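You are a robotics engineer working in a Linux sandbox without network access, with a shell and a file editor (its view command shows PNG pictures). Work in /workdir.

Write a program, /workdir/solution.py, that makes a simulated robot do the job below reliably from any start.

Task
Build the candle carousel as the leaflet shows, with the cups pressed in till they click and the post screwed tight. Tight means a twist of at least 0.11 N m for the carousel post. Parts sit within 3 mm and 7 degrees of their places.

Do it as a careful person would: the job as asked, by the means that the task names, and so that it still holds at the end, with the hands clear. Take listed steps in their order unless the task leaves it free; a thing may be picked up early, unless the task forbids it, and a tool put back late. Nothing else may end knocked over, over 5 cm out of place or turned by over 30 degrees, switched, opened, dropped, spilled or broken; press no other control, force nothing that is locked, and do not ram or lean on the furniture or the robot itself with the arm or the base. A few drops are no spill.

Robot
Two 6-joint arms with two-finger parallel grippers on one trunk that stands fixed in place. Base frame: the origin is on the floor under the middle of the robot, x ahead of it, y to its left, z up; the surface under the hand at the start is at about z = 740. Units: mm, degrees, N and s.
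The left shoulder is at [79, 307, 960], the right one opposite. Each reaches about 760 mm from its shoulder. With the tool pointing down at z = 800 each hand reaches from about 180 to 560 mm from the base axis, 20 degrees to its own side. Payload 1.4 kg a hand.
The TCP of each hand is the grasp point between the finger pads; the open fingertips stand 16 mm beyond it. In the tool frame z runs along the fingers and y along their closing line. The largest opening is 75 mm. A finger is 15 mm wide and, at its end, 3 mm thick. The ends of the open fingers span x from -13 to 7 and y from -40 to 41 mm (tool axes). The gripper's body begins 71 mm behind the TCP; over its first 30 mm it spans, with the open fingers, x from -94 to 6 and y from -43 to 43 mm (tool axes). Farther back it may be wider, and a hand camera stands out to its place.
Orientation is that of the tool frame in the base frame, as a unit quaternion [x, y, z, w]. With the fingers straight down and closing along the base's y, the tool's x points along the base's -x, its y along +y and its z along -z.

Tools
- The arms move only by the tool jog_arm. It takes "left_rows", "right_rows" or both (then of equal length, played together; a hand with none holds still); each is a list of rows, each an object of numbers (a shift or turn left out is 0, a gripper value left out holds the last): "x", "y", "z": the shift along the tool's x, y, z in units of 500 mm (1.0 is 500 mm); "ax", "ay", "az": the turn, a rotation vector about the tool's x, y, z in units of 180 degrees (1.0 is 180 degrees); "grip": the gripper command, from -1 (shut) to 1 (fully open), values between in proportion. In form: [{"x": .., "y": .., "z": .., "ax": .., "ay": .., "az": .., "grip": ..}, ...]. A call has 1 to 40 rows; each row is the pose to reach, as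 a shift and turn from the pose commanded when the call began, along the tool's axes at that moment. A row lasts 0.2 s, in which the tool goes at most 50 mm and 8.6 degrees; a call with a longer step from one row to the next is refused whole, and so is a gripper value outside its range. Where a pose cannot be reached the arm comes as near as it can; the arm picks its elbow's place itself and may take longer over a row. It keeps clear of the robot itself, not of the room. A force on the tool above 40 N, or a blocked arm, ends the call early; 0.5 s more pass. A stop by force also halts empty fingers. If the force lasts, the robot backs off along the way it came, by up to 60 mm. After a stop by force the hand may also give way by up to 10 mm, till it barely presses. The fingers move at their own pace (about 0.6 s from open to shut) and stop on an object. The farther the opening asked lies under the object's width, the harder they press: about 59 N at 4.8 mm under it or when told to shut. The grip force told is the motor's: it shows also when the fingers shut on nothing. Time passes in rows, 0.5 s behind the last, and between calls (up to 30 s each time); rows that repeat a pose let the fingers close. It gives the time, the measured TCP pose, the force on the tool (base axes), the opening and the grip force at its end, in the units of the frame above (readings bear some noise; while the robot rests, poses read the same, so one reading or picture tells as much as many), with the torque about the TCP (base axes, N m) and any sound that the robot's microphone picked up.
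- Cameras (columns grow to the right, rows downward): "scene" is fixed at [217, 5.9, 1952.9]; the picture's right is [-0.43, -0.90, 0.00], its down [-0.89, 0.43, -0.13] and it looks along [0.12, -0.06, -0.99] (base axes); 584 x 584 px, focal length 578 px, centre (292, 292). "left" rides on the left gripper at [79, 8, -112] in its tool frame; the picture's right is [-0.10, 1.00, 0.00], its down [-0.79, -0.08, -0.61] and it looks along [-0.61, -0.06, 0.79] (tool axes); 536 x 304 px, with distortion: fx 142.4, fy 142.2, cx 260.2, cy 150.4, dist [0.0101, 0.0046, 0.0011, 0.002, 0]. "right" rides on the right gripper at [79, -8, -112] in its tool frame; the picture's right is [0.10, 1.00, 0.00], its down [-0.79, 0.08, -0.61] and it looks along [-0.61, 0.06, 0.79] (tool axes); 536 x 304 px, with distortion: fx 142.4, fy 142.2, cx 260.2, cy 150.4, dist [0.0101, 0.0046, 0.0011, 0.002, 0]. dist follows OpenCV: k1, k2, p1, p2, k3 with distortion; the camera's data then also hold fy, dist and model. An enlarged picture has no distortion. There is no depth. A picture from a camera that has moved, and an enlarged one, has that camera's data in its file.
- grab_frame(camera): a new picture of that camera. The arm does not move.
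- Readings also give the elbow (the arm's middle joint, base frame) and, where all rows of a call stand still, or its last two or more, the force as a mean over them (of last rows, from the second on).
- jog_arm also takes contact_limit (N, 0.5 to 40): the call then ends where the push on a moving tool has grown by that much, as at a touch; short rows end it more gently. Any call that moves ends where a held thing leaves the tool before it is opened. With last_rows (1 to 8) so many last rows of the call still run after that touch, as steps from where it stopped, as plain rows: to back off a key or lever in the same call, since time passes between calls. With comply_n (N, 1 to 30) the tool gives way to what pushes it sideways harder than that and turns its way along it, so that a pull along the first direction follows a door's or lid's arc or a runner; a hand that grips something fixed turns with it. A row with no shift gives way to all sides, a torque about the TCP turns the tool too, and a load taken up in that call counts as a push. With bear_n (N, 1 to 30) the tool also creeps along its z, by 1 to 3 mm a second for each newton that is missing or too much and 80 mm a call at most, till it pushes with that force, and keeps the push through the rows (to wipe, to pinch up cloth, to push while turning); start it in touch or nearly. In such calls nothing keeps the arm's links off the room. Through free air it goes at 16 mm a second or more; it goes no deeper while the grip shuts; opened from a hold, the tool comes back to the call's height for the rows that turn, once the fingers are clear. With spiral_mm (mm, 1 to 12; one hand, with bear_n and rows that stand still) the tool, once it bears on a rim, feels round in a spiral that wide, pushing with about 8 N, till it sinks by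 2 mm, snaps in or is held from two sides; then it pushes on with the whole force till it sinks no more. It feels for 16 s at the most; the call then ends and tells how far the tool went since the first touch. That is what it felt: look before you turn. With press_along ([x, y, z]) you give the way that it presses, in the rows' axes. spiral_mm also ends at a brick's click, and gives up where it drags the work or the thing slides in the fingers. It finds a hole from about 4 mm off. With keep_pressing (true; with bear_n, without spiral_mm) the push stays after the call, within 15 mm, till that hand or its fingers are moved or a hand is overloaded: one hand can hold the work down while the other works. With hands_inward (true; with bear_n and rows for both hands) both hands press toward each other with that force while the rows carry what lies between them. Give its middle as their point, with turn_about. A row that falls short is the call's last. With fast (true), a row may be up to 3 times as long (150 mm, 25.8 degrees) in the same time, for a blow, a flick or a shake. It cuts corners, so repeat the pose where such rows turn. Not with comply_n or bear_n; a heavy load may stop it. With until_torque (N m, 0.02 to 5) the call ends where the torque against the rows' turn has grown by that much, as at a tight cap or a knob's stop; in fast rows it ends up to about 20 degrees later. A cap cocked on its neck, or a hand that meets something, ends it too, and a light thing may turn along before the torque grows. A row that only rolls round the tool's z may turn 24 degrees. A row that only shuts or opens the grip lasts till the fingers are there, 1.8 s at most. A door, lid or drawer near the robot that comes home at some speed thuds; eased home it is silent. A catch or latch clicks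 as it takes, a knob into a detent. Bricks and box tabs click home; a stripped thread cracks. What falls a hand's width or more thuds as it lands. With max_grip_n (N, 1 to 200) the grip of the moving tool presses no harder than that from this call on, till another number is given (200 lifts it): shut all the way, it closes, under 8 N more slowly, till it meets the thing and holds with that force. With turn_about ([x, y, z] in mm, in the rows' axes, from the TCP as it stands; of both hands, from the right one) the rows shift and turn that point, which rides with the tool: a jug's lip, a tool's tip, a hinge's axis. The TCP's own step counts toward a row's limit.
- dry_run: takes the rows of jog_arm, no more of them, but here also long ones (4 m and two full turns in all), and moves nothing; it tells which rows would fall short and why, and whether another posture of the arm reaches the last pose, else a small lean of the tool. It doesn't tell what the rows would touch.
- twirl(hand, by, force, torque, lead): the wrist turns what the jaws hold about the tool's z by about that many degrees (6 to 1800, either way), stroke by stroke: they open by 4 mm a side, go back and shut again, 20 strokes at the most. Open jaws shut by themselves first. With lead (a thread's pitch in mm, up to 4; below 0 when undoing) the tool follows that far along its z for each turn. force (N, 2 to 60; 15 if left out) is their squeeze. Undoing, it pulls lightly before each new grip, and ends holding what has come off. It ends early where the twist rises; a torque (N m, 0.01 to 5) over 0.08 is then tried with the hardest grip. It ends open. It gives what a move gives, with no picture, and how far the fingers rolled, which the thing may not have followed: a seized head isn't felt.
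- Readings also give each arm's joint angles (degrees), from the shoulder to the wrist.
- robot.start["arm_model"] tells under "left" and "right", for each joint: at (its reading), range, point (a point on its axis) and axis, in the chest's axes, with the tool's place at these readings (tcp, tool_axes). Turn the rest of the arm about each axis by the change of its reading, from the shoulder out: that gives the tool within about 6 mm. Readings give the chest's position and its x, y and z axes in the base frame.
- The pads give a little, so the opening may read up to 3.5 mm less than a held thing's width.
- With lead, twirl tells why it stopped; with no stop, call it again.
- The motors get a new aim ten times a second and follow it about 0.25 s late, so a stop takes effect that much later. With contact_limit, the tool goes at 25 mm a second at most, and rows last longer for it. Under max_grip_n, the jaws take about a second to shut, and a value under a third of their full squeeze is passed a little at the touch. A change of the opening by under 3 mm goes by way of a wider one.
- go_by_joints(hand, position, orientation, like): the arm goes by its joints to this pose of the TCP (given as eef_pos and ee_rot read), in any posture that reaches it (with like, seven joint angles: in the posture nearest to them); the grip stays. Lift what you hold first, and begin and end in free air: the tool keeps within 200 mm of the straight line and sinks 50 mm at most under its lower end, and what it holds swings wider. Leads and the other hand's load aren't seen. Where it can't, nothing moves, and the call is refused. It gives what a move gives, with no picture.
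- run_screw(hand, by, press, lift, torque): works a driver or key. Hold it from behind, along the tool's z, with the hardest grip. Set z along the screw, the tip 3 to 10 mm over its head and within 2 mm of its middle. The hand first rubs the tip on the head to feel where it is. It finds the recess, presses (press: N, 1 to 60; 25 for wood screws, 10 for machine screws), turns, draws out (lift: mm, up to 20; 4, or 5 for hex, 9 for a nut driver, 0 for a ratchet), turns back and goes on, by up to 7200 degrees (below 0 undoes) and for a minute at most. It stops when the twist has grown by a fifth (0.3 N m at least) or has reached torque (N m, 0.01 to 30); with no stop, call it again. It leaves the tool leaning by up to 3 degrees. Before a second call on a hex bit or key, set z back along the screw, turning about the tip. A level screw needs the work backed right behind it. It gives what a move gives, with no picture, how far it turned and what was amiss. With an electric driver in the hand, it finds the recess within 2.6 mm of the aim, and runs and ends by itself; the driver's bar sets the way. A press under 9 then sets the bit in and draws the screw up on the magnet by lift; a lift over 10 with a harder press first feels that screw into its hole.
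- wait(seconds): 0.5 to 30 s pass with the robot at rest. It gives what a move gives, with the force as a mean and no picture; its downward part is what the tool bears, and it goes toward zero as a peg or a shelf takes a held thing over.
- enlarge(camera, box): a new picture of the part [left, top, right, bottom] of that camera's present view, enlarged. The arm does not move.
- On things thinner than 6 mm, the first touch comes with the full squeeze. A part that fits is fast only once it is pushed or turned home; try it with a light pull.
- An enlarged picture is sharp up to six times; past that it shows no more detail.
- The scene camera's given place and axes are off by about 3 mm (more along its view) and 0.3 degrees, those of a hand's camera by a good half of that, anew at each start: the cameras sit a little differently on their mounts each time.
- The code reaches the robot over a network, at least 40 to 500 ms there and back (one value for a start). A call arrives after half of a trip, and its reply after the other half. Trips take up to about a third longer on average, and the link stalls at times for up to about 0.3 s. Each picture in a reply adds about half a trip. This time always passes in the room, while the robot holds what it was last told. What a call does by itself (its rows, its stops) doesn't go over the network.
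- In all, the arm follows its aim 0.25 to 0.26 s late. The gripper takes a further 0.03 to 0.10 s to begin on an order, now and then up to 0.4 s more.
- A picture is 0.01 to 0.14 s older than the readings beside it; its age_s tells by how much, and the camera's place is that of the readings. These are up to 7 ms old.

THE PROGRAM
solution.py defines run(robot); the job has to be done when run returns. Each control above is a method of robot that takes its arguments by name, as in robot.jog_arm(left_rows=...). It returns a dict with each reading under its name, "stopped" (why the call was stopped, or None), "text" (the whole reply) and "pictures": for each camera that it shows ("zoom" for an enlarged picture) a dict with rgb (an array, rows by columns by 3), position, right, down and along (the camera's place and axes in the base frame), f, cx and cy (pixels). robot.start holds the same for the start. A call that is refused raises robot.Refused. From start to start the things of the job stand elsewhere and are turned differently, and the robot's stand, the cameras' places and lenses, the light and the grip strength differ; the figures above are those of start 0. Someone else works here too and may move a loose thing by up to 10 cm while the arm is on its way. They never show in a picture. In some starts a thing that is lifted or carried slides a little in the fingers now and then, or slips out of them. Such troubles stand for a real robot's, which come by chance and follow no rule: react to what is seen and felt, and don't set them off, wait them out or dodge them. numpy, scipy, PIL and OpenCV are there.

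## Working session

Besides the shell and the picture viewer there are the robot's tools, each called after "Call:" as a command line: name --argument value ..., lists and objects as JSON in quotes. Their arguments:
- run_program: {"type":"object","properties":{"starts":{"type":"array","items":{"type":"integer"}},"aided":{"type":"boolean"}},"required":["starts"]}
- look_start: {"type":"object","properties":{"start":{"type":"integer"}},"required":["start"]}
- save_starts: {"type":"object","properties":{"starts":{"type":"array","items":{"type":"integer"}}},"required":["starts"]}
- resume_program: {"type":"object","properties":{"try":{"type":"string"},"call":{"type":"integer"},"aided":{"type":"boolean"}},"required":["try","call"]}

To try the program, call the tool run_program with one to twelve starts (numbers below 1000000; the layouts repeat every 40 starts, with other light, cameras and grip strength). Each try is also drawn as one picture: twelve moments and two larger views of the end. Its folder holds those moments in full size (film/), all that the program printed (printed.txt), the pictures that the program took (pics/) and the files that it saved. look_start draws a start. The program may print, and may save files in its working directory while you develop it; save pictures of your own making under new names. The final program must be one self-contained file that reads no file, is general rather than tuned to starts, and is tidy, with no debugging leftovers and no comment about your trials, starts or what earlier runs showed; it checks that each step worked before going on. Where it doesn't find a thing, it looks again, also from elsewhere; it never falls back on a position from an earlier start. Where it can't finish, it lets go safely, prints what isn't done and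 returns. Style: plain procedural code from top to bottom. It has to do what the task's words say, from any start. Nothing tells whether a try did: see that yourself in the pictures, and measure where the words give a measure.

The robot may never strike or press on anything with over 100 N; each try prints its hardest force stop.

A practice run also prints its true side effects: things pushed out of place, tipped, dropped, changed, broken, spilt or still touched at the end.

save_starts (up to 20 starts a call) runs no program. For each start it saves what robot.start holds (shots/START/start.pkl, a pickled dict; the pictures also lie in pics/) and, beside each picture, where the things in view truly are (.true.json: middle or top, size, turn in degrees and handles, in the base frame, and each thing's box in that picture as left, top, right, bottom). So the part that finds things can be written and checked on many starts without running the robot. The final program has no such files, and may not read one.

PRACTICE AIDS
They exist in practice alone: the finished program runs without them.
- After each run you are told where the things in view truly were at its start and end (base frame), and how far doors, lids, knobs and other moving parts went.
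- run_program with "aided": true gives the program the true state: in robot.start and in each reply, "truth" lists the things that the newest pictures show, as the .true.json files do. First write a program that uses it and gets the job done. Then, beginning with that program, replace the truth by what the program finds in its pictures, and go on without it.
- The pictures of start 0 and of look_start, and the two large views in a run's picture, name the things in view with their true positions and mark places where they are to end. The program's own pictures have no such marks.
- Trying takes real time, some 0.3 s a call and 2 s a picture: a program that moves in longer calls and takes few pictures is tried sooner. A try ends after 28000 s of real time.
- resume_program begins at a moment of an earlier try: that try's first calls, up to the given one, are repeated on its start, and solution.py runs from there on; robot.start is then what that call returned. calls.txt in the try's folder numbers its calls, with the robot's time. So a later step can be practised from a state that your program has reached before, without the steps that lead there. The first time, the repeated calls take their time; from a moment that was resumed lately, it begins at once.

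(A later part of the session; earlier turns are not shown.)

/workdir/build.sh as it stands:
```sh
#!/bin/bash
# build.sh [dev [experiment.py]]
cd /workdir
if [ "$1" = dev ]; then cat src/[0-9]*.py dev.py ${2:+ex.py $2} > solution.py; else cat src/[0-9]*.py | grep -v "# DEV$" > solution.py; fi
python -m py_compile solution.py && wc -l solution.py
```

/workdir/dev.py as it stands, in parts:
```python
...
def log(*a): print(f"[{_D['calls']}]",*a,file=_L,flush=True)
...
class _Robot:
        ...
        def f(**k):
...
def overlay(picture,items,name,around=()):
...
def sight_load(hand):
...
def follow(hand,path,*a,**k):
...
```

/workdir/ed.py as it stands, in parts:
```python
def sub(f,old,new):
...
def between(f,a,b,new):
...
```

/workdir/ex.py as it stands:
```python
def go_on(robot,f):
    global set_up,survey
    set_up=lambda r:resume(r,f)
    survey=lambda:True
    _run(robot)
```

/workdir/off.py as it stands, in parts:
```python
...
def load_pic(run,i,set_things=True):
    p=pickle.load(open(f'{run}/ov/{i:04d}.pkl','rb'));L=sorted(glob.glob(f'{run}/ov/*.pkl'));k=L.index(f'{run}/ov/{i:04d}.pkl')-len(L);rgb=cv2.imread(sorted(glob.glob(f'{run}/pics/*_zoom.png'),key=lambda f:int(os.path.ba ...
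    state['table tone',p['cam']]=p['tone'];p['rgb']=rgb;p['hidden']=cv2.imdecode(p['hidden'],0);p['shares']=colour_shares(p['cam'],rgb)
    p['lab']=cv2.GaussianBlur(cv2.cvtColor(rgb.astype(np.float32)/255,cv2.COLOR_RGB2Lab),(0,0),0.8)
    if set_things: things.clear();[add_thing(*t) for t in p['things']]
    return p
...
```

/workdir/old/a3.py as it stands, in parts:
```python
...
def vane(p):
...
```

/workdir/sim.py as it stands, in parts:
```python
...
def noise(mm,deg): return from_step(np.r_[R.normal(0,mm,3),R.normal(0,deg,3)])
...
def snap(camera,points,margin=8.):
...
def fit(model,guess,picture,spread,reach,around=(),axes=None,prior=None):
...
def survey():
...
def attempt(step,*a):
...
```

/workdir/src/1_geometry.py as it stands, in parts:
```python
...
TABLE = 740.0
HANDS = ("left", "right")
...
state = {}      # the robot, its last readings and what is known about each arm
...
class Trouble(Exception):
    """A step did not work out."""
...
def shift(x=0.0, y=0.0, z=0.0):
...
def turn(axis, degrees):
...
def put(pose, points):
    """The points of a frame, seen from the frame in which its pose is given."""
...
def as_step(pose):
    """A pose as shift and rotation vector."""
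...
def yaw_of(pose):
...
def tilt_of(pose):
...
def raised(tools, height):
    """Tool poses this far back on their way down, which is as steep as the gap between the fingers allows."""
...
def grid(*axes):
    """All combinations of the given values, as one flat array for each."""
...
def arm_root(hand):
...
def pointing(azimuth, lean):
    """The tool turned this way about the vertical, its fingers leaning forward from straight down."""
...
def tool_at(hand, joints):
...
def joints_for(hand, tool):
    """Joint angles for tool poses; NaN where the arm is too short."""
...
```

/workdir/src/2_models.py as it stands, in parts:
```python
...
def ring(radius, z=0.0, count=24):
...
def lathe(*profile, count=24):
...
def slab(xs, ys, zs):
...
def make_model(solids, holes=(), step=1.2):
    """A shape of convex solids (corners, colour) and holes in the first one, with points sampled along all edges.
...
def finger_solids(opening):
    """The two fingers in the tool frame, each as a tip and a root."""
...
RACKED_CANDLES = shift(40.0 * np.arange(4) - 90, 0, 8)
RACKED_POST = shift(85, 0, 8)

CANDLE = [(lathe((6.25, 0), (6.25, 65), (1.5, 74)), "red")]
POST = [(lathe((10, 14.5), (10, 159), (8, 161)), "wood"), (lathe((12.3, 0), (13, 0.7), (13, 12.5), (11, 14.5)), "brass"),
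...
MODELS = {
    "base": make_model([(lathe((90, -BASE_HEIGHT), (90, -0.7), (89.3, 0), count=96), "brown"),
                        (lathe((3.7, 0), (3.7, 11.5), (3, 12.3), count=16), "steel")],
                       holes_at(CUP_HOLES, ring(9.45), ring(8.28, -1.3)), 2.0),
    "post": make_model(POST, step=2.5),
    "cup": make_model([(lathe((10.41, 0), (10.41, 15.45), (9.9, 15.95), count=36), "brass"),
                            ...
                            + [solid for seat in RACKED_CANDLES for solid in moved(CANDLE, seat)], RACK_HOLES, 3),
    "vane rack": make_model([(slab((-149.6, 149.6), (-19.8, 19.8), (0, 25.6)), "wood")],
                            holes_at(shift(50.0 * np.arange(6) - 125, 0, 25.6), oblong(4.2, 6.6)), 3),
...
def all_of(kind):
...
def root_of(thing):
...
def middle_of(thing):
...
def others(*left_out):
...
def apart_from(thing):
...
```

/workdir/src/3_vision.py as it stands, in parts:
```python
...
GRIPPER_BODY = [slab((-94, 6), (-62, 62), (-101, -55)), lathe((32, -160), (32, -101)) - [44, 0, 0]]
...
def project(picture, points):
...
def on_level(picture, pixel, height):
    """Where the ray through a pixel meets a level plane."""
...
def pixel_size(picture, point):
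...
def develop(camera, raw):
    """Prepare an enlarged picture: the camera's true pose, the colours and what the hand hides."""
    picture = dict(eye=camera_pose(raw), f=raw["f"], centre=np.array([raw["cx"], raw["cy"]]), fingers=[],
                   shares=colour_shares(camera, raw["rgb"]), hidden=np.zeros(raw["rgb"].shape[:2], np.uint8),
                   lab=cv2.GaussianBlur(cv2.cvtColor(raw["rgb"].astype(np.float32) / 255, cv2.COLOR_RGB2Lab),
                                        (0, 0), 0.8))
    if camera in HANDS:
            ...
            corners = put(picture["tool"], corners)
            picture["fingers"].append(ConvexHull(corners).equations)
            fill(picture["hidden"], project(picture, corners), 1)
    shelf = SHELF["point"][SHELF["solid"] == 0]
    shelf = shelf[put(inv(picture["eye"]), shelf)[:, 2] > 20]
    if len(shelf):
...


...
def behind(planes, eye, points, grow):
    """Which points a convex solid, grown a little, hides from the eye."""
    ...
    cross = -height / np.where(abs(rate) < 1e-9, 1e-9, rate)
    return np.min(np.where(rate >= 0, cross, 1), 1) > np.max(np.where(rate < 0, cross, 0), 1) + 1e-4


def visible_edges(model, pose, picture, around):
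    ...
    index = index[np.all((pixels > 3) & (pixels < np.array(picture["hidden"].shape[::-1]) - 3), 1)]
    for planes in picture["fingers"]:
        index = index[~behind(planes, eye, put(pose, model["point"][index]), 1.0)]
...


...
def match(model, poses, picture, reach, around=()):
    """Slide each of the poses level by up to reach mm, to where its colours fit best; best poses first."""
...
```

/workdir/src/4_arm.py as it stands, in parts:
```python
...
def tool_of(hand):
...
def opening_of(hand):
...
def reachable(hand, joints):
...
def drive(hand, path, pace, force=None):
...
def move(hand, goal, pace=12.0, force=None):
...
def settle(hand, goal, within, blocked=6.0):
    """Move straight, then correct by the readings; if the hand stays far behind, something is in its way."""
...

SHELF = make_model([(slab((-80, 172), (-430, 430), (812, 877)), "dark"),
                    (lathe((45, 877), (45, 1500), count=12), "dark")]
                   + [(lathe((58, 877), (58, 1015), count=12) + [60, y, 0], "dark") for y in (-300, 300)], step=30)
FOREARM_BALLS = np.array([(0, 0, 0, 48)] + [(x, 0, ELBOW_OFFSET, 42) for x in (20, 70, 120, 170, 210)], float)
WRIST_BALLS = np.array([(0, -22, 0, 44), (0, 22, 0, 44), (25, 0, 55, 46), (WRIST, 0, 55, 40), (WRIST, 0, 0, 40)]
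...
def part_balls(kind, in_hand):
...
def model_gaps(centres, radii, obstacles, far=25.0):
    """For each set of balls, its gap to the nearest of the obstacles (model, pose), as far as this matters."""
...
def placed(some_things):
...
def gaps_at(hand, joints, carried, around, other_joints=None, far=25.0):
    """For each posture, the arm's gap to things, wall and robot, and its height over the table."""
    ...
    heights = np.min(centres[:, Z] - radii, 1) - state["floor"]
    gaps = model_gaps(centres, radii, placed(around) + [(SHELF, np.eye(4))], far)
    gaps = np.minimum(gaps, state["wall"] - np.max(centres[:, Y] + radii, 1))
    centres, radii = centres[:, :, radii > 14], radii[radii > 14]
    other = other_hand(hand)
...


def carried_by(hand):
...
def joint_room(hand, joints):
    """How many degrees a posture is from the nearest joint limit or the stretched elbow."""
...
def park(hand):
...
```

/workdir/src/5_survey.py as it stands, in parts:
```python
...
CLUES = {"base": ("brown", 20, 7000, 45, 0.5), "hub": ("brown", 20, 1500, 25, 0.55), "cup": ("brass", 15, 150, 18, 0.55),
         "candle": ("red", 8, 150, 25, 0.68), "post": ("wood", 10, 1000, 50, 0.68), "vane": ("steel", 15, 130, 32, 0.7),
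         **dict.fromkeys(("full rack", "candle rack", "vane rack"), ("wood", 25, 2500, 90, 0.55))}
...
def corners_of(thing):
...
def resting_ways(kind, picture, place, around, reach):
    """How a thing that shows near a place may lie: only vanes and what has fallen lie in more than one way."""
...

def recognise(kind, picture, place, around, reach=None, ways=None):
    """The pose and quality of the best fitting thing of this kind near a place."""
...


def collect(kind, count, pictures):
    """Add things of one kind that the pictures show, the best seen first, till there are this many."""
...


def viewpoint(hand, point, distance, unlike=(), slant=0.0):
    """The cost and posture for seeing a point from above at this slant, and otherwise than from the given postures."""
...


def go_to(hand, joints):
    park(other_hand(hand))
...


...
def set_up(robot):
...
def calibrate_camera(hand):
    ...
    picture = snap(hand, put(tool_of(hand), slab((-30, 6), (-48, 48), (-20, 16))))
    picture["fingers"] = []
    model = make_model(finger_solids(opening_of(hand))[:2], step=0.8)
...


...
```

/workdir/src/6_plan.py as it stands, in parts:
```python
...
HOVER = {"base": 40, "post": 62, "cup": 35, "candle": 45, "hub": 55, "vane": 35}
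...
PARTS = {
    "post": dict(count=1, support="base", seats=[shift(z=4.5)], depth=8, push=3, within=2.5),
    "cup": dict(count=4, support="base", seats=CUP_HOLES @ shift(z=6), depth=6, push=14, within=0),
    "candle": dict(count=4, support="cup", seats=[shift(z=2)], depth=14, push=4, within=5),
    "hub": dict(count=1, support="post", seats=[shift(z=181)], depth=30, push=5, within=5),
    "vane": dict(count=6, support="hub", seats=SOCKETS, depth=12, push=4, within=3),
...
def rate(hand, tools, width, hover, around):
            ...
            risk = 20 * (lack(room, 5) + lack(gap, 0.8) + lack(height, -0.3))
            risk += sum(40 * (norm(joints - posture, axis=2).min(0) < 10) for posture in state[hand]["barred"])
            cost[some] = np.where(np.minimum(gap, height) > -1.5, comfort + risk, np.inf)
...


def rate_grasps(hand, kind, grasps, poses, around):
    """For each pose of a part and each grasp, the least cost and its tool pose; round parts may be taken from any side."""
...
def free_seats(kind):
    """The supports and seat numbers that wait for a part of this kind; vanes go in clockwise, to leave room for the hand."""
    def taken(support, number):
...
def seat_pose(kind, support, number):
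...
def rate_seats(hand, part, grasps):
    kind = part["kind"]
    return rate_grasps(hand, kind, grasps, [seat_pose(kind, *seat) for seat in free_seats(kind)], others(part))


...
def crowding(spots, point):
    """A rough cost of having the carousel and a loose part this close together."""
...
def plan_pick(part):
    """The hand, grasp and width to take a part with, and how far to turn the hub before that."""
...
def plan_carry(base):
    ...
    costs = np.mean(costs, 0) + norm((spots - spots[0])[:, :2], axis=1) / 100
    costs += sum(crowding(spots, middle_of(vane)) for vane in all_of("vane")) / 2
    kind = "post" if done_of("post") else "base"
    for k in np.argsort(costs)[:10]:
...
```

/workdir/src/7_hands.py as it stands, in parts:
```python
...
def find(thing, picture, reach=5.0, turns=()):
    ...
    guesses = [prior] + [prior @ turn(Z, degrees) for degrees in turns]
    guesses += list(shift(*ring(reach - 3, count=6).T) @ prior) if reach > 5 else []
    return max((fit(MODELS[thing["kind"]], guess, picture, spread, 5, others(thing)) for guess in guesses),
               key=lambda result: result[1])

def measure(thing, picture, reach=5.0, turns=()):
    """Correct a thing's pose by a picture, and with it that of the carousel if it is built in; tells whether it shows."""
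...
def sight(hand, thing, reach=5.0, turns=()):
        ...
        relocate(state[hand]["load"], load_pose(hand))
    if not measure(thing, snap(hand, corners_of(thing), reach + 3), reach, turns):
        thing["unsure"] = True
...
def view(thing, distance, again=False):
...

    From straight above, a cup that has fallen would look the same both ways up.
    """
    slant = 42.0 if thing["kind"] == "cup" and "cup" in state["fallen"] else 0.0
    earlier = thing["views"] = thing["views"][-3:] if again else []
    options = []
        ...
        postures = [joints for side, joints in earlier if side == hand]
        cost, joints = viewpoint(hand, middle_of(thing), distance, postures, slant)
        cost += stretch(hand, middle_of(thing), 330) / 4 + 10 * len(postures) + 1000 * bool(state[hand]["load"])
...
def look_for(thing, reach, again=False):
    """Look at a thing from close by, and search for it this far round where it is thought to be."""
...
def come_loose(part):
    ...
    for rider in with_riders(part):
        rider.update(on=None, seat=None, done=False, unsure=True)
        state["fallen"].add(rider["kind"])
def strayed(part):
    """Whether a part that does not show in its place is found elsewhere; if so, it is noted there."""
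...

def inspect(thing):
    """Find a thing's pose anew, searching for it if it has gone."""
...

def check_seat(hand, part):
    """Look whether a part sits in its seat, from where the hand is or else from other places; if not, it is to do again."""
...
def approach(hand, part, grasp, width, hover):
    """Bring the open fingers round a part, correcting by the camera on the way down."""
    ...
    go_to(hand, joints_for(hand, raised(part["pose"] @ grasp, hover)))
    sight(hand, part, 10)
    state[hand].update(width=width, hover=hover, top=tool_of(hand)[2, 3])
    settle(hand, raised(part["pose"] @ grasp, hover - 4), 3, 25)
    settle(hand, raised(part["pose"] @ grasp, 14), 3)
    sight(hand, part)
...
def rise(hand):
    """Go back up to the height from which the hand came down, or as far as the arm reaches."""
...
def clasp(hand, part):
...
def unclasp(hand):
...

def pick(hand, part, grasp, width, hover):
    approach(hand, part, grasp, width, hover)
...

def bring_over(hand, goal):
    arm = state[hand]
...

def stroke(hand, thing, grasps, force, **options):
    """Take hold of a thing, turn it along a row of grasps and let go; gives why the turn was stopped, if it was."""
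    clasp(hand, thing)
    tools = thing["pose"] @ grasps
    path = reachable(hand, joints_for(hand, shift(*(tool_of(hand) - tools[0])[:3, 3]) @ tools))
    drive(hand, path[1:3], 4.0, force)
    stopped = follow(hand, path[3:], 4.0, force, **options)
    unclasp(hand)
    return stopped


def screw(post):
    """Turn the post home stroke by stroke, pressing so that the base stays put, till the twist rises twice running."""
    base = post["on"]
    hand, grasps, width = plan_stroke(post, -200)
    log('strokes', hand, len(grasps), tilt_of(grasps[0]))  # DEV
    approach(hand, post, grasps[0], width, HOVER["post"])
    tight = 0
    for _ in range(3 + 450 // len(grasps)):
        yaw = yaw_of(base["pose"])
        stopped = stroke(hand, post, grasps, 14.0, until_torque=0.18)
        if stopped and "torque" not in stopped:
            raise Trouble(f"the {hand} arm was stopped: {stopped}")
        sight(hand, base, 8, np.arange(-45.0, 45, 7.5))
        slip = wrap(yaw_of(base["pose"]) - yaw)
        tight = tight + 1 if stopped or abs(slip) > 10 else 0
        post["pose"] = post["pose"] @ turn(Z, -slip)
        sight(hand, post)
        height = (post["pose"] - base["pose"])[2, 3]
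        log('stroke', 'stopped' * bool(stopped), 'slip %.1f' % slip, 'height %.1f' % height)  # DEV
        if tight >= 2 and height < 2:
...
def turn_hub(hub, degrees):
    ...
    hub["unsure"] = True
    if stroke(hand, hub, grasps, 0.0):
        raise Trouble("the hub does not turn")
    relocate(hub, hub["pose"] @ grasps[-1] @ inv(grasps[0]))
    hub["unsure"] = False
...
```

```bash
cd /workdir && cp -r src old/src_036 && cat ed.py && cat > /tmp/p1.py <<'E'
exec(open('/workdir/ed.py').read())
# --- vision: the shelf hides things
sub('3_vision.py','''centre=np.array([raw["cx"], raw["cy"]]), fingers=[],''','''centre=np.array([raw["cx"], raw["cy"]]), screens=[],''')
sub('3_vision.py','''picture["fingers"].append(ConvexHull(corners).equations)''','''picture["screens"].append(ConvexHull(corners).equations)''')
sub('3_vision.py','''    shelf = SHELF["point"][SHELF["solid"] == 0]
''','''    shelf = SHELF["point"][SHELF["solid"] == 0] - [SHELF_MARGIN, 0, 0]
    picture["screens"].append(ConvexHull(shelf).equations)
''')
sub('3_vision.py','''what the hand hides."""''','''what the robot hides."""''')
sub('3_vision.py','''    for planes in picture["fingers"]:''','''    for planes in picture["screens"]:''')
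sub('3_vision.py','''np.min(np.where(rate >= 0, cross, 1), 1) > np.max(np.where(rate < 0, cross, 0), 1) + 1e-4''','''np.min(np.where(rate >= 0, cross, 1), -1) > np.max(np.where(rate < 0, cross, 0), -1) + 1e-4''')
sub('5_survey.py','''picture["fingers"] = []''','''picture["screens"] = []''')
sub('4_arm.py','''SHELF = make_model([(slab((-80, 172), (-430, 430), (812, 877)), "dark"),
                    (lathe((45, 877), (45, 1500), count=12), "dark")]
                   + [(lathe((58, 877), (58, 1015), count=12) + [60, y, 0], "dark") for y in (-300, 300)], step=30)
''','''SHELF_MARGIN = 12.0     # how far the arm's own control keeps from the front of the shelf that carries the arms
SHELF = MODELS["shelf"] = make_model(
    [(slab((-80, 160 + SHELF_MARGIN), (-430, 430), (812, 877)), "dark"), (lathe((45, 877), (45, 1500), count=12), "dark")]
    + [(lathe((58, 877), (58, 1015), count=12) + [60, y, 0], "dark") for y in (-300, 300)], step=30)
''')
sub('4_arm.py','''    gaps = model_gaps(centres, radii, placed(around) + [(SHELF, np.eye(4))], far)
    gaps = np.minimum(gaps, state["wall"] - np.max(centres[:, Y] + radii, 1))
''','''    shelf = model_gaps(centres, radii, [(SHELF, np.eye(4))], far)
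    gaps = np.min([model_gaps(centres, radii, placed(around), far), np.maximum(shelf, shelf / 5),
                   state["wall"] - np.max(centres[:, Y] + radii, 1)], 0)
''')
# --- recognise
between('5_survey.py','def recognise(','def collect(','''def mistaken(kind, pose, picture, around):
    """Whether a find is only another part of its kind that sits in its rack or in the carousel."""
    middle = put(pose, [MODELS[kind]["middle"]])
    pixel, slack = tuple(project(picture, middle)[0]), 10 / pixel_size(picture, middle[0])
    outlines = [cv2.convexHull(project(picture, corners_of(thing)).astype(np.float32))
                for thing in around if thing["kind"] == kind and thing["on"]]
    return any(cv2.pointPolygonTest(outline, pixel, True) > -slack for outline in outlines)


def recognise(kind, picture, place, around, reach=None, ways=None):
    """The pose and quality of the best fitting thing of this kind near a place.

    A disc that fits only fairly may be turned wrongly, and a rod may be off along its length.
    """
    model, best = MODELS[kind], (None, 0.0)
    for rank, (rest, yaws) in enumerate(ways or resting_ways(kind, picture, place, around, 20)):
        turns = turn(Z, np.array(yaws, float))
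        middles = put(turns @ rest, [model["middle"]])[:, 0]
        poses = shift(*(on_level(picture, project(picture, [place])[0], middles[0, 2]) - middles).T) @ turns @ rest
        loose = (3, 1.5, 1.5) if tilt_of(rest) < 1 and kind != "base" else (8, 6, 6)
        spread, search = (15, 15, *loose, 15), 2.5 + model["radius"] / 12
        for guess in match(model, poses, picture, reach or CLUES[kind][3], around)[:2]:
            pose, quality = fit(model, guess, picture, spread, search, around)
            disc, rod = kind in ("base", "hub") and tilt_of(pose) < 15, kind in ("post", "candle") and tilt_of(pose) > 50
            if (disc or rod) and 0.3 - 0.1 * rod < quality < 0.85:
                changes = turns if disc else shift(z=model["radius"] * np.linspace(-1.2, 1.2, 17))
                pose, quality = max((fit(model, changed, picture, spread, search / (1 + disc), around)
                                     for changed in pose @ changes), key=lambda result: result[1])
            if quality - 0.05 * (rank > 0) > best[1] and not mistaken(kind, pose, picture, around):
                best = pose, quality - 0.05 * (rank > 0)
        if best[1] > 0.85:
            break
    return best


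''')
# --- viewpoint with a clear line of sight
between('5_survey.py','def viewpoint(','def go_to(','''def screened(thing, eyes):
    """For each of the eyes, the share of a thing that the robot or other things hide."""
    points = MODELS[thing["kind"]]["point"]
    points = put(thing["pose"], points[np.linspace(0, len(points) - 1, 11).astype(int)])
    near = [other for other in apart_from(thing) if norm((middle_of(other) - middle_of(thing))[:2]) < 220]
    return np.mean(np.any([behind(planes @ inv(pose), eyes[:, None], points, 3.0)
                           for model, pose in placed(near) + [(SHELF, np.eye(4))] for planes in model["planes"]], 0), 1)


def viewpoint(hand, point, distance, unlike=(), slant=0.0, thing=None):
    """The cost and posture for seeing a point from above at this slant, and otherwise than from the given postures."""
    bearing = np.degrees(np.arctan2(*(point - arm_root(hand)[:3, 3])[1::-1]))
    swing, tilt, off_axis, farther = grid(np.arange(-90, 91, 22.5), np.arange(-40, 69, 6), (10, 17, 24),
                                          (1, 1.1, 1.25, 1.45, 1.7, 2.2, 3))
    tools = pointing(bearing + swing, tilt)
    sight = (tools @ turn(Y, -off_axis))[:, :3, 2]
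    eyes = point - sight * (distance * farther)[:, None]
    tools[:, :3, 3] = eyes - put(tools, [state[hand]["mount"][:3, 3]])[:, 0]
    joints = joints_for(hand, tools)
    cost = abs(np.degrees(np.arccos(-sight[:, 2])) - slant) + 50 * (farther - 1) + 0.15 * abs(swing) + 0.2 * off_axis
    for posture in unlike:
        cost += 80 * np.exp(-(norm(joints - posture, axis=1) / 70) ** 2)
    usable, best = np.flatnonzero(joint_room(hand, joints) > 4), (np.inf, np.full(6, np.nan))
    for some in np.array_split(usable[np.argsort(cost[usable])], 1 + len(usable) // 100):
        if len(some) and cost[some[0]] < best[0]:
            gaps = gaps_at(hand, joints[some], carried_by(hand), apart_from(state[hand]["load"]))
            total = np.where(np.all(gaps > [20, 60 if state["floor"] == TABLE else 0], 1), cost[some], np.inf)
            total += 150 * screened(thing, eyes[some]) if thing else 0
            best = (total.min(), joints[some[total.argmin()]]) if total.min() < best[0] else best
    return best


''')
# --- planning
sub('6_plan.py','''            risk += sum(40 *''','''            camera = put(raised(tools[some], hover), [state[hand]["mount"][:3, 3]])[:, 0]
            risk += 60 * behind(SHELF["planes"][0], camera, put(tools[some], [(0, 0, 10)])[:, 0], 0.0)
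            risk += sum(40 *''')
sub('6_plan.py','''    kind = part["kind"]
    return rate_grasps(hand, kind, grasps, [seat_pose(kind, *seat) for seat in free_seats(kind)], others(part))
''','''    """To press hard, the soft arm is sent well below the seat, where it must still keep clear of the shelf."""
    kind = part["kind"]
    around = others(part) + [dict(kind="shelf", pose=shift(-5, 0, 40))] * (kind == "cup")
    return rate_grasps(hand, kind, grasps, [seat_pose(kind, *seat) for seat in free_seats(kind)], around)
''')
sub('6_plan.py','''    costs += sum(crowding(spots, middle_of(vane)) for vane in all_of("vane")) / 2
''','''    for part in things:
        if part["kind"] == "vane" or part["kind"] in PARTS and not part["on"] and middle_of(part)[X] < 230:
            costs += crowding(spots, np.maximum(middle_of(part), [250, -np.inf, 0])) / 2
''')
# --- watching
sub('7_hands.py','''    guesses += list(shift(*ring(reach - 3, count=6).T) @ prior) if reach > 5 else []
''','''    for radius in np.arange(6.5, reach, 6.5):
        guesses += list(shift(*ring(radius, count=int(radius)).T) @ prior)
''')
sub('7_hands.py','''    if not measure(thing, snap(hand, corners_of(thing), reach + 3), reach, turns):''','''    if not any(measure(thing, snap(hand, corners_of(thing), far + 3), far, turns) for far in (reach, 2 * reach)):''')
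sub('7_hands.py','''    From straight above, a cup that has fallen would look the same both ways up.
    """
    slant = 42.0 if thing["kind"] == "cup" and "cup" in state["fallen"] else 0.0
''','''    From straight above, a fallen cup would look the same both ways up, and an upright candle much like an empty hole.
    """
    slant = {"cup": 42 * ("cup" in state["fallen"]), "candle": 25 * (tilt_of(thing["pose"]) < 30)}.get(thing["kind"], 0)
''')
sub('7_hands.py','''viewpoint(hand, middle_of(thing), distance, postures, slant)''','''viewpoint(hand, middle_of(thing), distance, postures, slant, thing)''')
sub('7_hands.py','''rider.update(on=None, seat=None, done=False, unsure=True)''','''rider.update(on=None, seat=None, done=False, fast=False, unsure=True)''')
between('7_hands.py','def inspect(','def check_seat(','''def measure_neighbours(part):
    """From where a part was last looked at, measure the things so close to it that they bear on how it can be taken."""
    hand, balls = part["views"][-1][0], part_balls(part["kind"], part["pose"])
    for thing in others(part, *all_of("leaflet")):
        if not thing["on"] and model_gaps(balls.T[None, :3], balls[:, 3], placed([thing]), 35)[0] < 35:
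            measure(thing, snap(hand, corners_of(thing), 18), 15)


def inspect(thing):
    """Find a thing's pose anew, searching for it if it has gone."""
    if not look_for(thing, 20):
        if thing["on"]:
            root = root_of(thing)
            if not look_for(root, 20):
                look_for(root, 130, True)
            if not (look_for(thing, 20, True) or look_for(thing, 20, True)):
                strayed(thing)
        elif not (look_for(thing, 20, True) or search(thing)):
            raise Trouble(f"a {thing['kind']} was not found")
    if thing["kind"] in PARTS and not thing["on"]:
        measure_neighbours(thing)
    thing["unsure"] = False


''')
sub('7_hands.py','''    sight(hand, part, 10)
    state[hand].update(width=width, hover=hover, top=tool_of(hand)[2, 3])
''','''    state[hand].update(width=width, hover=hover, top=tool_of(hand)[2, 3])
    sight(hand, part, 10)
''')
between('7_hands.py','def pick(','def bring_over(','''def comes_along(hand, rack, slot, lift):
    """Whether the camera shows a rack hanging by a slot that has been lifted this far, rather than lying where it was."""
    picture = snap(hand, put(rack["pose"], slab((slot - 70, slot + 70), (-20, 20), (0, 45))))
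    far_end = -np.copysign(RACK_END, slot)
    hanging = rack["pose"] @ shift(far_end) @ turn(Y, np.degrees(lift / (far_end - slot))) @ shift(-far_end)
    fits = [fit(MODELS[rack["kind"]], guess, picture, (2, 2, 1, 1, 0.5, 1), 4, others(rack)) for guess in (rack["pose"], hanging)]
    log('rack lies %.2f hangs %.2f' % (fits[0][1], fits[1][1]));overlay(picture, [(MODELS[rack["kind"]], max(fits, key=lambda f: f[1])[0])], f"{picture['id']:04d}_0_rack {fits[0][1]:.2f} {fits[1][1]:.2f}")  # DEV
    return fits[1][1] > max(fits[0][1], 0.3)


def draw_out(hand, vane, rack, pitches=(0, -2, 2, -4, 4)):
    """Draw a vane from its slot. It leans there as far as it can; pulled like that, it would jam and lift the rack."""
    measure(rack, snap(hand, corners_of(rack), 18), 15)
    grasp, peg = inv(vane["pose"]) @ tool_of(hand), put(vane["pose"], [(0, 0, -6)])[0]
    upright, slot = shift(*peg) @ turn(Z, yaw_of(vane["pose"])), put(inv(rack["pose"]), [peg])[0, X]
    for pitch in pitches:
        start = upright @ turn(Y, pitch) @ shift(z=6) @ grasp
        move(hand, start, 3.0)
        move(hand, shift(z=20) @ start, 4.0)
        vane["pose"] = tool_of(hand) @ inv(grasp)
        if not comes_along(hand, rack, slot, 18):
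            return
        move(hand, start, 4.0)
    vane.update(pose=tool_of(hand) @ inv(grasp), unsure=True)
    raise Trouble("a vane sticks in its rack")


def pick(hand, part, grasp, width, hover):
    approach(hand, part, grasp, width, hover)
    clasp(hand, part)
    for rack in all_of("vane rack") if part["kind"] == "vane" and tilt_of(part["pose"]) < 12 else ():
        if np.all(abs(put(inv(rack["pose"]), [part["pose"][:3, 3]])[0] - [0, 0, 26]) < [RACK_END, 20, 8]):
            draw_out(hand, part, rack)
    part.update(on=None, seat=None)
    state[hand].update({"load": part, "in hand": inv(grasp), "misses": 0})
    state["hub turns"] = 0
    rise(hand)
    sight_load(hand)


''')
sub('2_models.py','''RACKED_POST = shift(85, 0, 8)
''','''RACKED_POST = shift(85, 0, 8)
RACK_END = 149.6                             # half the length of the vanes' rack
''')
sub('2_models.py','''slab((-149.6, 149.6), (-19.8, 19.8), (0, 25.6))''','''slab((-RACK_END, RACK_END), (-19.8, 19.8), (0, 25.6))''')
between('7_hands.py','def stroke(','def screw(','''def stroke(hand, thing, grasps, force, **options):
    """Take hold of a thing, turn it along a row of grasps and let go.

    Tells whether the twist rose and stopped the turn, and how far the hand hung back as it set off, before that is felt.
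    """
    clasp(hand, thing)
    tools = thing["pose"] @ grasps
    path = reachable(hand, joints_for(hand, shift(*(tool_of(hand) - tools[0])[:3, 3]) @ tools))
    drive(hand, path[1:3], 4.0, force)
    lag = as_step(tool_of(hand) @ inv(tool_at(hand, path[:3][-1])))[5]
    stopped = follow(hand, path[3:], 4.0, force, **options)
    unclasp(hand)
    if stopped and "torque" not in stopped:
        raise Trouble(f"the {hand} arm was stopped: {stopped}")
    return bool(stopped), lag


''')
sub('7_hands.py','''        stopped = stroke(hand, post, grasps, 14.0, until_torque=0.18)
        if stopped and "torque" not in stopped:
            raise Trouble(f"the {hand} arm was stopped: {stopped}")
''','''        stopped, lag = stroke(hand, post, grasps, 14.0, until_torque=0.18)
''')
sub('7_hands.py','''        tight = tight + 1 if stopped or abs(slip) > 10 else 0
''','''        tight = tight + 1 if stopped or abs(slip) > 10 else tight + 0.5 if lag > 1.8 else 0
''')
sub('7_hands.py','''log('stroke', 'stopped' * bool(stopped), 'slip %.1f' % slip,''','''log('stroke', 'stopped' * bool(stopped), 'lag %.1f slip %.1f' % (lag, slip),''')
sub('7_hands.py','''    if stroke(hand, hub, grasps, 0.0):
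        raise Trouble("the hub does not turn")
''','''    stroke(hand, hub, grasps, 0.0)
''')
E
python /tmp/p1.py && grep -n "fingers\"\]\|'fingers'\|def snap\|def find\|def fit\|def recognise" sim.py dev.py off.py | head; sed -n 1,200p sim.py
```

```text
def sub(f,old,new):
    f='/workdir/src/'+f if '/' not in f else f
    s=open(f).read();assert s.count(old)==1,(f,old,s.count(old));open(f,'w').write(s.replace(old,new))
def between(f,a,b,new):
    f='/workdir/src/'+f if '/' not in f else f
    s=open(f).read();assert s.count(a)==1,(f,a,s.count(a));i=s.index(a);j=s.index(b,i+1) if b else len(s);open(f,'w').write(s[:i]+new+s[j:])
sim.py:125:def snap(camera,points,margin=8.):
sim.py:140:def fit(model,guess,picture,spread,reach,around=(),axes=None,prior=None):
sim.py:148:def recognise(kind,picture,place,around,reach=None,ways=None):
dev.py:38:def recognise(kind,picture,place,*a,**k):
dev.py:71:def find(thing,picture,*a,**k):
"""kinematic stand-in for the robot with fake perception: finds planner dead ends.  python sim.py first last [drop p] [move p]"""
import os;os.environ['OMP_NUM_THREADS']=os.environ['OPENBLAS_NUM_THREADS']='1'
exec(open('/workdir/off.py').read())
import traceback
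W=[];S={};START=pickle.load(open('/workdir/shots/9/start.pkl','rb'))
def log(*a): print(f"[{S['calls']}]",*a,file=S['log'],flush=True)
def checkpoint(name):
    if 0: pickle.dump(({k:v for k,v in state.items() if k!='robot'},things,START),open(f"/tmp/sim/cp{S['seed']}_{S['calls']}.pkl",'wb'))
def print(*a,**k):
    import builtins
    if 'file' in k: builtins.print(*a,**k)
    else: S['said']=a[0]
def noise(mm,deg): return from_step(np.r_[R.normal(0,mm,3),R.normal(0,deg,3)])
def riders(t): return [t]+[r for o in W if o['on'] is t for r in riders(o)]
def move_true(t,pose):
    c=pose@inv(t['pose'])
    for r in riders(t): r['pose']=c@r['pose']
def gap_true(kind,pose,rest):
    b=part_balls(kind,np.eye(4));return model_gaps(centres_of(pose,b),b[:,3],placed(rest),40)[0]
def layout():
    W.clear();U=R.uniform;b=np.array([U(355,600),U(-175,70)]);left=b[1]+U(585,655);front=min(U(100,270),b[0]-220)
    def add(kind,make,gap=12):
        for _ in range(500):
            p=make();c=put(p,MODELS[kind]['corners'])
            if c[:,0].min()>max(front+20,150) and c[:,1].max()<left-30 and c[:,1].min()>left-1230 and gap_true(kind,p,W)>gap and (kind not in PARTS or min(norm(c.mean(0)[:2]-[60,300*s]) for s in(1,-1))<675): break
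        W.append(dict(kind=kind,pose=p,on=None,fast=False));return W[-1]
    at=lambda x,y,yaw,rest:shift(x,y)@turn(Z,yaw)@rest
    add('base',lambda:at(*b,U(0,360),resting(20)));add('leaflet',lambda:at(max(b[0]+U(160,320),610),b[1]+U(-90,90),U(-5,5),resting(0)))
    c=add('candle rack',lambda:at(np.clip(b[0]+U(-100,120),330,580),b[1]+U(170,350),U(-115,-65),resting(0)),20)
    v=add('vane rack',lambda:at(np.clip(b[0]+U(-80,100),330,560),b[1]-U(240,400),U(85,97),resting(0)),20)
    add('hub',lambda:at(b[0]-U(30,200),b[1]-U(40,360),U(0,360),resting(17)),20)
    for _ in range(4): add('cup',lambda:at(c['pose'][0,3]+U(-230,190),c['pose'][1,3]+U(-420,200),0,resting(12)),20)
    for k in range(6):
        r=R.random() if k==0 else 1
        if r<.35: W.append(dict(kind='vane',pose=v['pose']@shift(50.*R.integers(6)-125,0,25.6)@turn(Z,R.choice([90,-90]))@DROOP,on=None,fast=False));continue
        rest=RESTING['vane'][2 if r<.45 else 0][0]
        add('vane',lambda:at(v['pose'][0,3]+U(-220,130),v['pose'][1,3]+U(-220,330),U(0,360),rest)@shift(-32))
    for kind,seat in [('post',RACKED_POST)]+[('candle',s) for s in RACKED_CANDLES]: W.append(dict(kind=kind,pose=c['pose']@seat,on=c,fast=False))
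    S['table']=np.array([[front,left-1260],[front+700,left]])
class Robot:
    start=START
    class Refused(Exception): pass
def call(control,**k): S['calls']+=1;return state['reading']
def seats_true(t):
    if t['kind'] not in PARTS: return []
    p=PARTS[t['kind']];return [(s,s['pose']@seat) for s in W if s['kind']==p['support'] and (s['on'] or s['kind']=='base') for seat in p['seats']]
def seat_under(t):
    for s,g in seats_true(t):
        e=inv(g)@t['pose']
        if norm(e[:2,3])<14 and -30<e[2,3]<PARTS[t['kind']]['depth'] and tilt_of(e)<9 and (t['kind']!='vane' or abs(yaw_of(e))<9): return s,g,e[2,3]
def fall(t,wild=False):
    kind=t['kind'];ways=[r for r,_ in RESTING[kind]][:3 if kind=='vane' else 9];up=t['pose'][2,:3]
    if kind in('post','candle') and tilt_of(t['pose'])>8 or wild and kind in('post','candle'): rest=ways[0]
    elif wild: rest=ways[R.choice(len(ways))] if R.random()<.5 else ways[0]
    elif kind=='vane' and -142<np.degrees(np.arctan2(up[1],up[2]))<20 or kind=='hub' and tilt_of(t['pose'])<80: rest=ways[0]
    elif kind!='vane': rest=min(ways,key=lambda r:abs(tilt_of(r)-tilt_of(t['pose'])))
    else: rest=max(ways,key=lambda r:r[2,:3]@up)
    axis=2 if kind in('post','candle') and abs(rest[2,2])<.5 else 0
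    head=lambda p:np.degrees(np.arctan2(p[1,axis],p[0,axis]))
    for k in range(300):
        p=turn(Z,head(t['pose'])-head(rest)+R.normal(0,90 if wild else 1.5))@rest;m=middle_of(t)+R.normal(0,40 if wild else 1+k/10,3)
        p=shift(*(m-put(p,[MODELS[kind]['middle']])[0])[:2])@p
        if gap_true(kind,p,[o for o in W if not any(o is r for r in riders(t))])>-1: break
    move_true(t,p)
def let_go(hand,wild=False):
    t=S['held'].pop(hand)[0];u=None if wild else seat_under(t)
    if S.get('turning'): u=(*seats_true(t)[0],0);S['turning']=False
    if t['kind']=='base' : move_true(t,shift(*t['pose'][:2,3],760)@turn(Z,yaw_of(t['pose'])));return
    if u and u[2]<3.5:
        s,g,_=u;p=g@(DROOP if t['kind']=='vane' else turn(Z,yaw_of(inv(g)@t['pose'])));t['on']=s
        if t['kind']=='post': p=p@shift(z=-4.5*min(S['screwed']/1080,1));t['fast']=S['screwed']>=1080
        move_true(t,p)
    else:
        low=corners_of(t)[:,2].min()-TABLE
        if low>14: S['events'].append(f"drop-{t['kind']}");log('SIM dropped',t['kind'],low)
        t['on']=None;fall(t,low>25)
def set_width(hand,w): state['reading']=dict(state['reading']);state['reading'][hand+'_grip_width']=w
def set_fingers(hand,opening,squeeze=200):
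    S['calls']+=1
    if opening>0:
        if hand in S['held']: let_go(hand)
        set_width(hand,min(opening,75));return opening
    tool=tool_of(hand);pad=put(tool,slab((-4,0,4),(-4,0,4),(4,8,12,15)))
    c=[t for t in W if t['kind'] in GRASPS and model_gaps(pad.T[None],np.zeros(len(pad)),placed([t]))[0]<0]
    if not c: set_width(hand,0.);return 0.
    t=min(c,key=lambda t:t['kind']=='base');S['picks']+=1;S['turning']=t['kind']=='post' and t['on'] is not None and t['on']['kind']=='base' and state['part']['kind']=='post' and state['part']['on'] is all_of('base')[0] and not state['part']['done']
    if t['kind']=='post' and t['fast'] and not S['turning']: t=t['on']
    in_hand=inv(tool)@t['pose'];seated=t['on'] is not None and t['kind'] in('hub','post') and t['on']['kind']!='candle rack'
    if not seated and t['kind']!='base':
        k=3 if R.random()<.12 else 1;in_hand=shift(z=10)@shift(R.normal(0,.9*k),0,R.normal(0,.8*k))@from_step(np.r_[0,0,0,R.normal(0,[.6,1.2*k,.8])])@shift(z=-10)@in_hand
    S['picks']-=seated;t['on']=None;S['held'][hand]=t,in_hand;S['jam']=None;set_width(hand,state[hand]['width']-1.2)
def follow(hand,path,pace=35.,force=None,**options):
    arm=state[hand];S['calls']+=1;path=subdivide(hand,[aim_of(hand),*path],8,3);assert np.isfinite(path).all();stopped=None
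    held=S['held'].get(hand);end=path[-1];tool=tool_at(hand,end)@noise(.4,.1)
    if held and S.get('turning'):
        turned=-sum(wrap(np.diff(yaw_of(tool_at(hand,path)@held[1]))));S['screwed']+=turned
        if S['screwed']>1080 and options: stopped='the torque grew'
    elif held:
        t=held[0];move_true(t,tool@held[1]);u=seat_under(t)
        if u:
            if S['jam'] is None: S['jam']=R.random()<.15 and state[hand]['load'] is not None
            floor=PARTS[t['kind']]['depth']*(.99 if norm((inv(u[1])@t['pose'])[:2,3])>3.2 else .6 if S['jam'] else 0)
            tool=shift(z=max(0,floor-u[2]))@tool
            if t['kind']=='cup' and (force or 0)>5 and not floor: state['clicks']+=1;t['fast']=True
        else: S['jam']=None;tool=shift(z=max(0,TABLE-corners_of(t)[:,2].min()))@tool
    b=finger_balls(opening_of(hand));tool=shift(z=max(0,TABLE-(put(tool,b[:,:3])[:,2]-b[:,3]).min()))@tool
    q=joints_for(hand,tool);q=q if np.isfinite(q).all() else end
    rest=[o for o in W if o is not S.get('ghost') and not(held and any(o is r for r in riders(held[0])))]
    if pace>15 and S['move'] and R.random()<S['move']:
        t=R.choice([o for o in rest if o['kind'] in GRASPS and not o['on'] and abs(corners_of(o)[:,2].min()-TABLE)<3 and not any(o is h[0] for h in S['held'].values())] or [None])
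        for _ in range(20 if t else 0):
            p=shift(*R.uniform(-70,70,2))@t['pose']
            if gap_true(t['kind'],p,[o for o in W if not any(o is r for r in riders(t))])>15 and 200<p[0,3]<620 and abs(p[1,3])<S['table'][1,1]-80: move_true(t,p);S['events'].append('moved-'+t['kind']);log('SIM moved',t['kind']);break
    balls=np.vstack([finger_balls(opening_of(hand)+3*bool(held)),BODY_BALLS]+([part_balls(held[0]['kind'],held[1])] if held and pace>15 else []))
    c,r=arm_balls(hand,np.vstack([path[1:-1] if force is None else np.zeros((0,6)),q]),balls)
    g=model_gaps(c,r,placed(rest),1).min()
    if g<-2.2:
        k=min(rest,key=lambda o:model_gaps(c,r,placed([o]),1).min())['kind'];S['events'].append(f'hit-{k}{g:.0f}');log('SIM hit',k,g,'pace',pace)
    set_joints(hand,q);arm.update(aim=end,force=None if stopped else force)
    if held:
        move_true(held[0],tool_of(hand)@held[1])
        if pace>15 and held[0]['kind']!='base' and state[hand]['load'] and R.random()<S['drop']:
            move_true(held[0],tool_at(hand,path[R.integers(len(path))])@held[1]);let_go(hand,True);set_width(hand,0.);stopped='the held thing left the tool'
    return stopped
def snap(camera,points,margin=8.):
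    S['calls']+=1;S['pics']+=1
    if camera not in HANDS: return dict(eye=shift(400,0,1900)@turn(X,180),f=570.,centre=np.array([600.,600]),fingers=[],hidden=np.zeros((1200,1200),np.uint8))
    tool=tool_of(camera)
    return dict(tool=tool,eye=tool@state[camera]['mount'],f=142.,centre=np.array([260.,150]),hidden=np.zeros((304,536),np.uint8),
                fingers=[ConvexHull(put(tool,c)).equations for c in [s[0] for s in finger_solids(opening_of(camera))]+GRIPPER_BODY])
def share(t,picture):
    k=(id(t),t['pose'].tobytes())
    if k not in picture: picture[k]=visible_edges(MODELS[t['kind']],t['pose'],picture,[o for o in W if o is not t])[2]
    return picture[k]
def alike(t,guess):
    kind=t['kind']
    if kind=='vane': return t['pose']
    period={'base':90,'hub':60,'candle rack':360,'vane rack':180}.get(kind,.01)
    return t['pose']@turn(Z,period*np.round(yaw_of(inv(t['pose'])@guess)/period))
def fit(model,guess,picture,spread,reach,around=(),axes=None,prior=None):
    kind=[k for k,m in MODELS.items() if m is model][0]
    for t in W:
        if t['kind']==kind:
            p=alike(t,guess)
            if norm(put(p,model['corners'])-put(guess,model['corners']),axis=1).mean()<reach+3: return p@noise(.3,.25),.9*min(1,share(t,picture)/.25)
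    return guess,.2
def unexplained(kind,around): return [t for t in W if t['kind']==kind and all(norm(middle_of(t)-middle_of(o))>9 for o in around if o['kind']==kind)]
def recognise(kind,picture,place,around,reach=None,ways=None):
    for t in sorted(unexplained(kind,around),key=lambda t:norm(middle_of(t)-place)):
        ups=[r[2,:3] for r,_ in ways];up=t['pose'][2,:3]
        if abs(middle_of(t)-place)[:2].max()<reach+8 and share(t,picture)>.3 and max(u@up if kind=='vane' else np.cos(np.arccos(np.clip(u[2],-1,1))-np.arccos(np.clip(up[2],-1,1))) for u in ups)>.95:
            S['yaw',kind]=t;return alike(t,shift(*place)@ways[0][0])@noise(1,.5),.9
    return None,0.
def collect(kind,count,pictures):
    for t in unexplained(kind,things):
        if len(all_of(kind))<count and not t['on'] and any(share(t,p)>.5 for p in pictures): add_thing(kind,t['pose']@noise(2,1))
    return len(all_of(kind))==count
def match_riders(thing,picture):
    t=[t for t in W if t['kind']==thing['kind']][0]
    if norm(middle_of(t)-middle_of(thing))>10 or share(t,picture)<.15: return False
    e=yaw_of(inv(thing['pose'])@alike(t,thing['pose']));relocate(thing,thing['pose']@turn(Z,e));return True
def survey():
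    things.clear();state['floor']=TABLE;state['table seen']=S['table'].copy();state['table']=S['table'].copy();state['wall']=S['table'][1,1]+100
    for h in HANDS: set_joints(h,parked(h));state[h]['offsets']=R.normal(0,[1,1.5,1.5,2,2,2]);set_joints(h,parked(h))
    for t in W:
        n=add_thing(t['kind'],t['pose']@noise(1.5,.4) if t['kind']!='base' else t['pose'].copy(),all_of('candle rack')[0] if t['on'] else None);n['done']=t['kind']=='base'
        if t['on']: n['pose']=n['on']['pose']@inv(t['on']['pose'])@t['pose']
    log('layout',' '.join('%s:%d,%d'%(t['kind'],*middle_of(t)[:2]) for t in W if t['kind']!='candle'))
_attempt=attempt
def attempt(step,*a):
    r=_attempt(step,*a)
    if not r: S['events'].append('T:'+state['last trouble'].replace('the ','').replace(' ','_')[:34])
    if not r and 'first' not in S: S['first']=1;pickle.dump(({k:v for k,v in state.items() if k!='robot'},things,START),open(f"/tmp/sim/first{S['seed']}.pkl",'wb'))
    if S['calls']>6000: raise RuntimeError('too long')
    return r
_turn_hub=turn_hub
def turn_hub(*a): S['turns']+=1;_turn_hub(*a)
_nudge=nudge
def nudge(part,*a):
    t=min([t for t in W if t['kind']==part['kind']],key=lambda t:norm(middle_of(t)-middle_of(part)));S['events'].append('nudge-'+part['kind']);S['ghost']=t
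    try: _nudge(part,*a)
    finally: S['ghost']=None
    t['pose']=part['pose']@shift(*R.normal(0,5,3));t['pose']=turn(Z,0)@shift(*t['pose'][:3,3])@turn(Z,R.normal(0,12))@shift(*-t['pose'][:3,3])@t['pose'];fall(t)
def trial(seed,drop=0,move=0,keep=False):
    global R,dice
    os.makedirs('/tmp/sim',exist_ok=True);R=np.random.default_rng(seed);dice=np.random.default_rng(0);S.clear()
    S.update(seed=seed,keep=keep,calls=0,pics=0,picks=0,turns=0,screwed=0,held={},events=[],drop=drop,move=move,said='',log=open(f'/tmp/sim/{seed}.txt','w'));layout();t0=time.process_time()
    try: run(Robot())
    except Exception as e: log(traceback.format_exc());S['said']='CRASH '+repr(e)[:80]
    ok=all(t['on'] and t['on']['kind']==PARTS[t['kind']]['support'] and (t['fast'] or t['kind'] not in('post','cup')) for t in W if t['kind'] in PARTS) and not S['held']
    pickle.dump(({k:v for k,v in state.items() if k!='robot'},things,START),open(f'/tmp/sim/end{seed}.pkl','wb'));ev={}
    for e in S['events']: ev[e]=ev.get(e,0)+1
    return f"{seed} {'ok' if ok else 'FAIL'} c{S['calls']} p{S['picks']} t{S['turns']} {time.process_time()-t0:.0f}s "+' '.join(k+(f'*{n}' if n>1 else '') for k,n in ev.items())+('' if ok and S['said']=='The carousel is built.' else ' || '+S['said'][:110])
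if __name__=='__main__':
    from multiprocessing import Pool
    from functools import partial
    a=sys.argv[1:];seeds=range(*map(int,a[0].split('-'))) if '-' in a[0] else list(map(int,a[0].split(',')))
    with Pool(2) as pool:
        for line in pool.imap_unordered(partial(trial,drop=float(a[1]) if a[1:] else 0,move=float(a[2]) if a[2:] else 0,keep=len(seeds)<5),seeds): print(line,file=sys.stdout,flush=True)
```

```bash
cd /workdir && python - <<'E'
exec(open('/workdir/ed.py').read())
sub('/workdir/sim.py',"fingers=[],hidden","screens=[],hidden")
sub('/workdir/sim.py',"fingers=[ConvexHull(put(tool,c)).equations for c in [s[0] for s in finger_solids(opening_of(camera))]+GRIPPER_BODY])","screens=[ConvexHull(put(tool,c)).equations for c in [s[0] for s in finger_solids(opening_of(camera))]+GRIPPER_BODY]+[ConvexHull(SHELF['solids'][0][0]-[12,0,0]).equations])")
sub('/workdir/sim.py',"def noise(mm,deg)","def overlay(*a): pass\ndef noise(mm,deg)")
sub('/workdir/off.py',"    if set_things:","    p.setdefault('screens',p.get('fingers',[])+[ConvexHull(SHELF['solids'][0][0]-[12,0,0]).equations])\n    if set_things:")
E
cat > e21.py <<'E'
_comes=comes_along
def comes_along(*a):
    r=_comes(*a);log('TRUTH',r,[(t['centre'],t['yaw'],t['tilt']) for t in _D['truth'] if 'vane rack' in t['name']],[(t['centre'],t['tilt']) for t in _D['truth'] if t['name']=='rotor vane' and t['centre'][2]>762]);return r
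def experiment(robot):
    set_up(robot);survey();state['step']='post'
    rack=all_of('vane rack')[0];vane=max(all_of('vane'),key=lambda v:v['pose'][2,3])
    for pitch in (3,0,5.5,0,-5,0,4,0,-3,0):
        try:
            inspect(vane);vane['failures']=3
            if tilt_of(vane['pose'])>12: log('not in rack');break
            hand,grasp,width,_=plan_pick(vane)
            approach(hand,vane,grasp,width,HOVER['vane']);clasp(hand,vane);p0=vane['pose'].copy();g=inv(p0)@tool_of(hand)
            log('TRY pitch',pitch,'vane',Rotation.from_matrix(p0[:3,:3]).as_euler('ZYX',degrees=True).round(1),[(t['centre'],t['yaw'],t['tilt']) for t in _D['truth'] if 'vane rack' in t['name']])
            draw_out(hand,vane,rack,(pitch,0,-2,2,-4,4))
            up=shift(*put(p0,[(0,0,-6)])[0])@turn(Z,yaw_of(p0))@shift(z=6)@g
            settle(hand,shift(z=16)@up,.8);move(hand,up,3.,0.);drive(hand,[],3.,2.)
            unclasp(hand);rise(hand);vane['pose']=p0
        except Trouble as e:
            log('TROUBLE',e);attempt(recover)
    for h in HANDS: park(h)
E
./build.sh dev e21.py; (timeout 1500 python sim.py 0-6 > /tmp/sim_a.txt 2>&1 &)
```

```text
2311 solution.py
```

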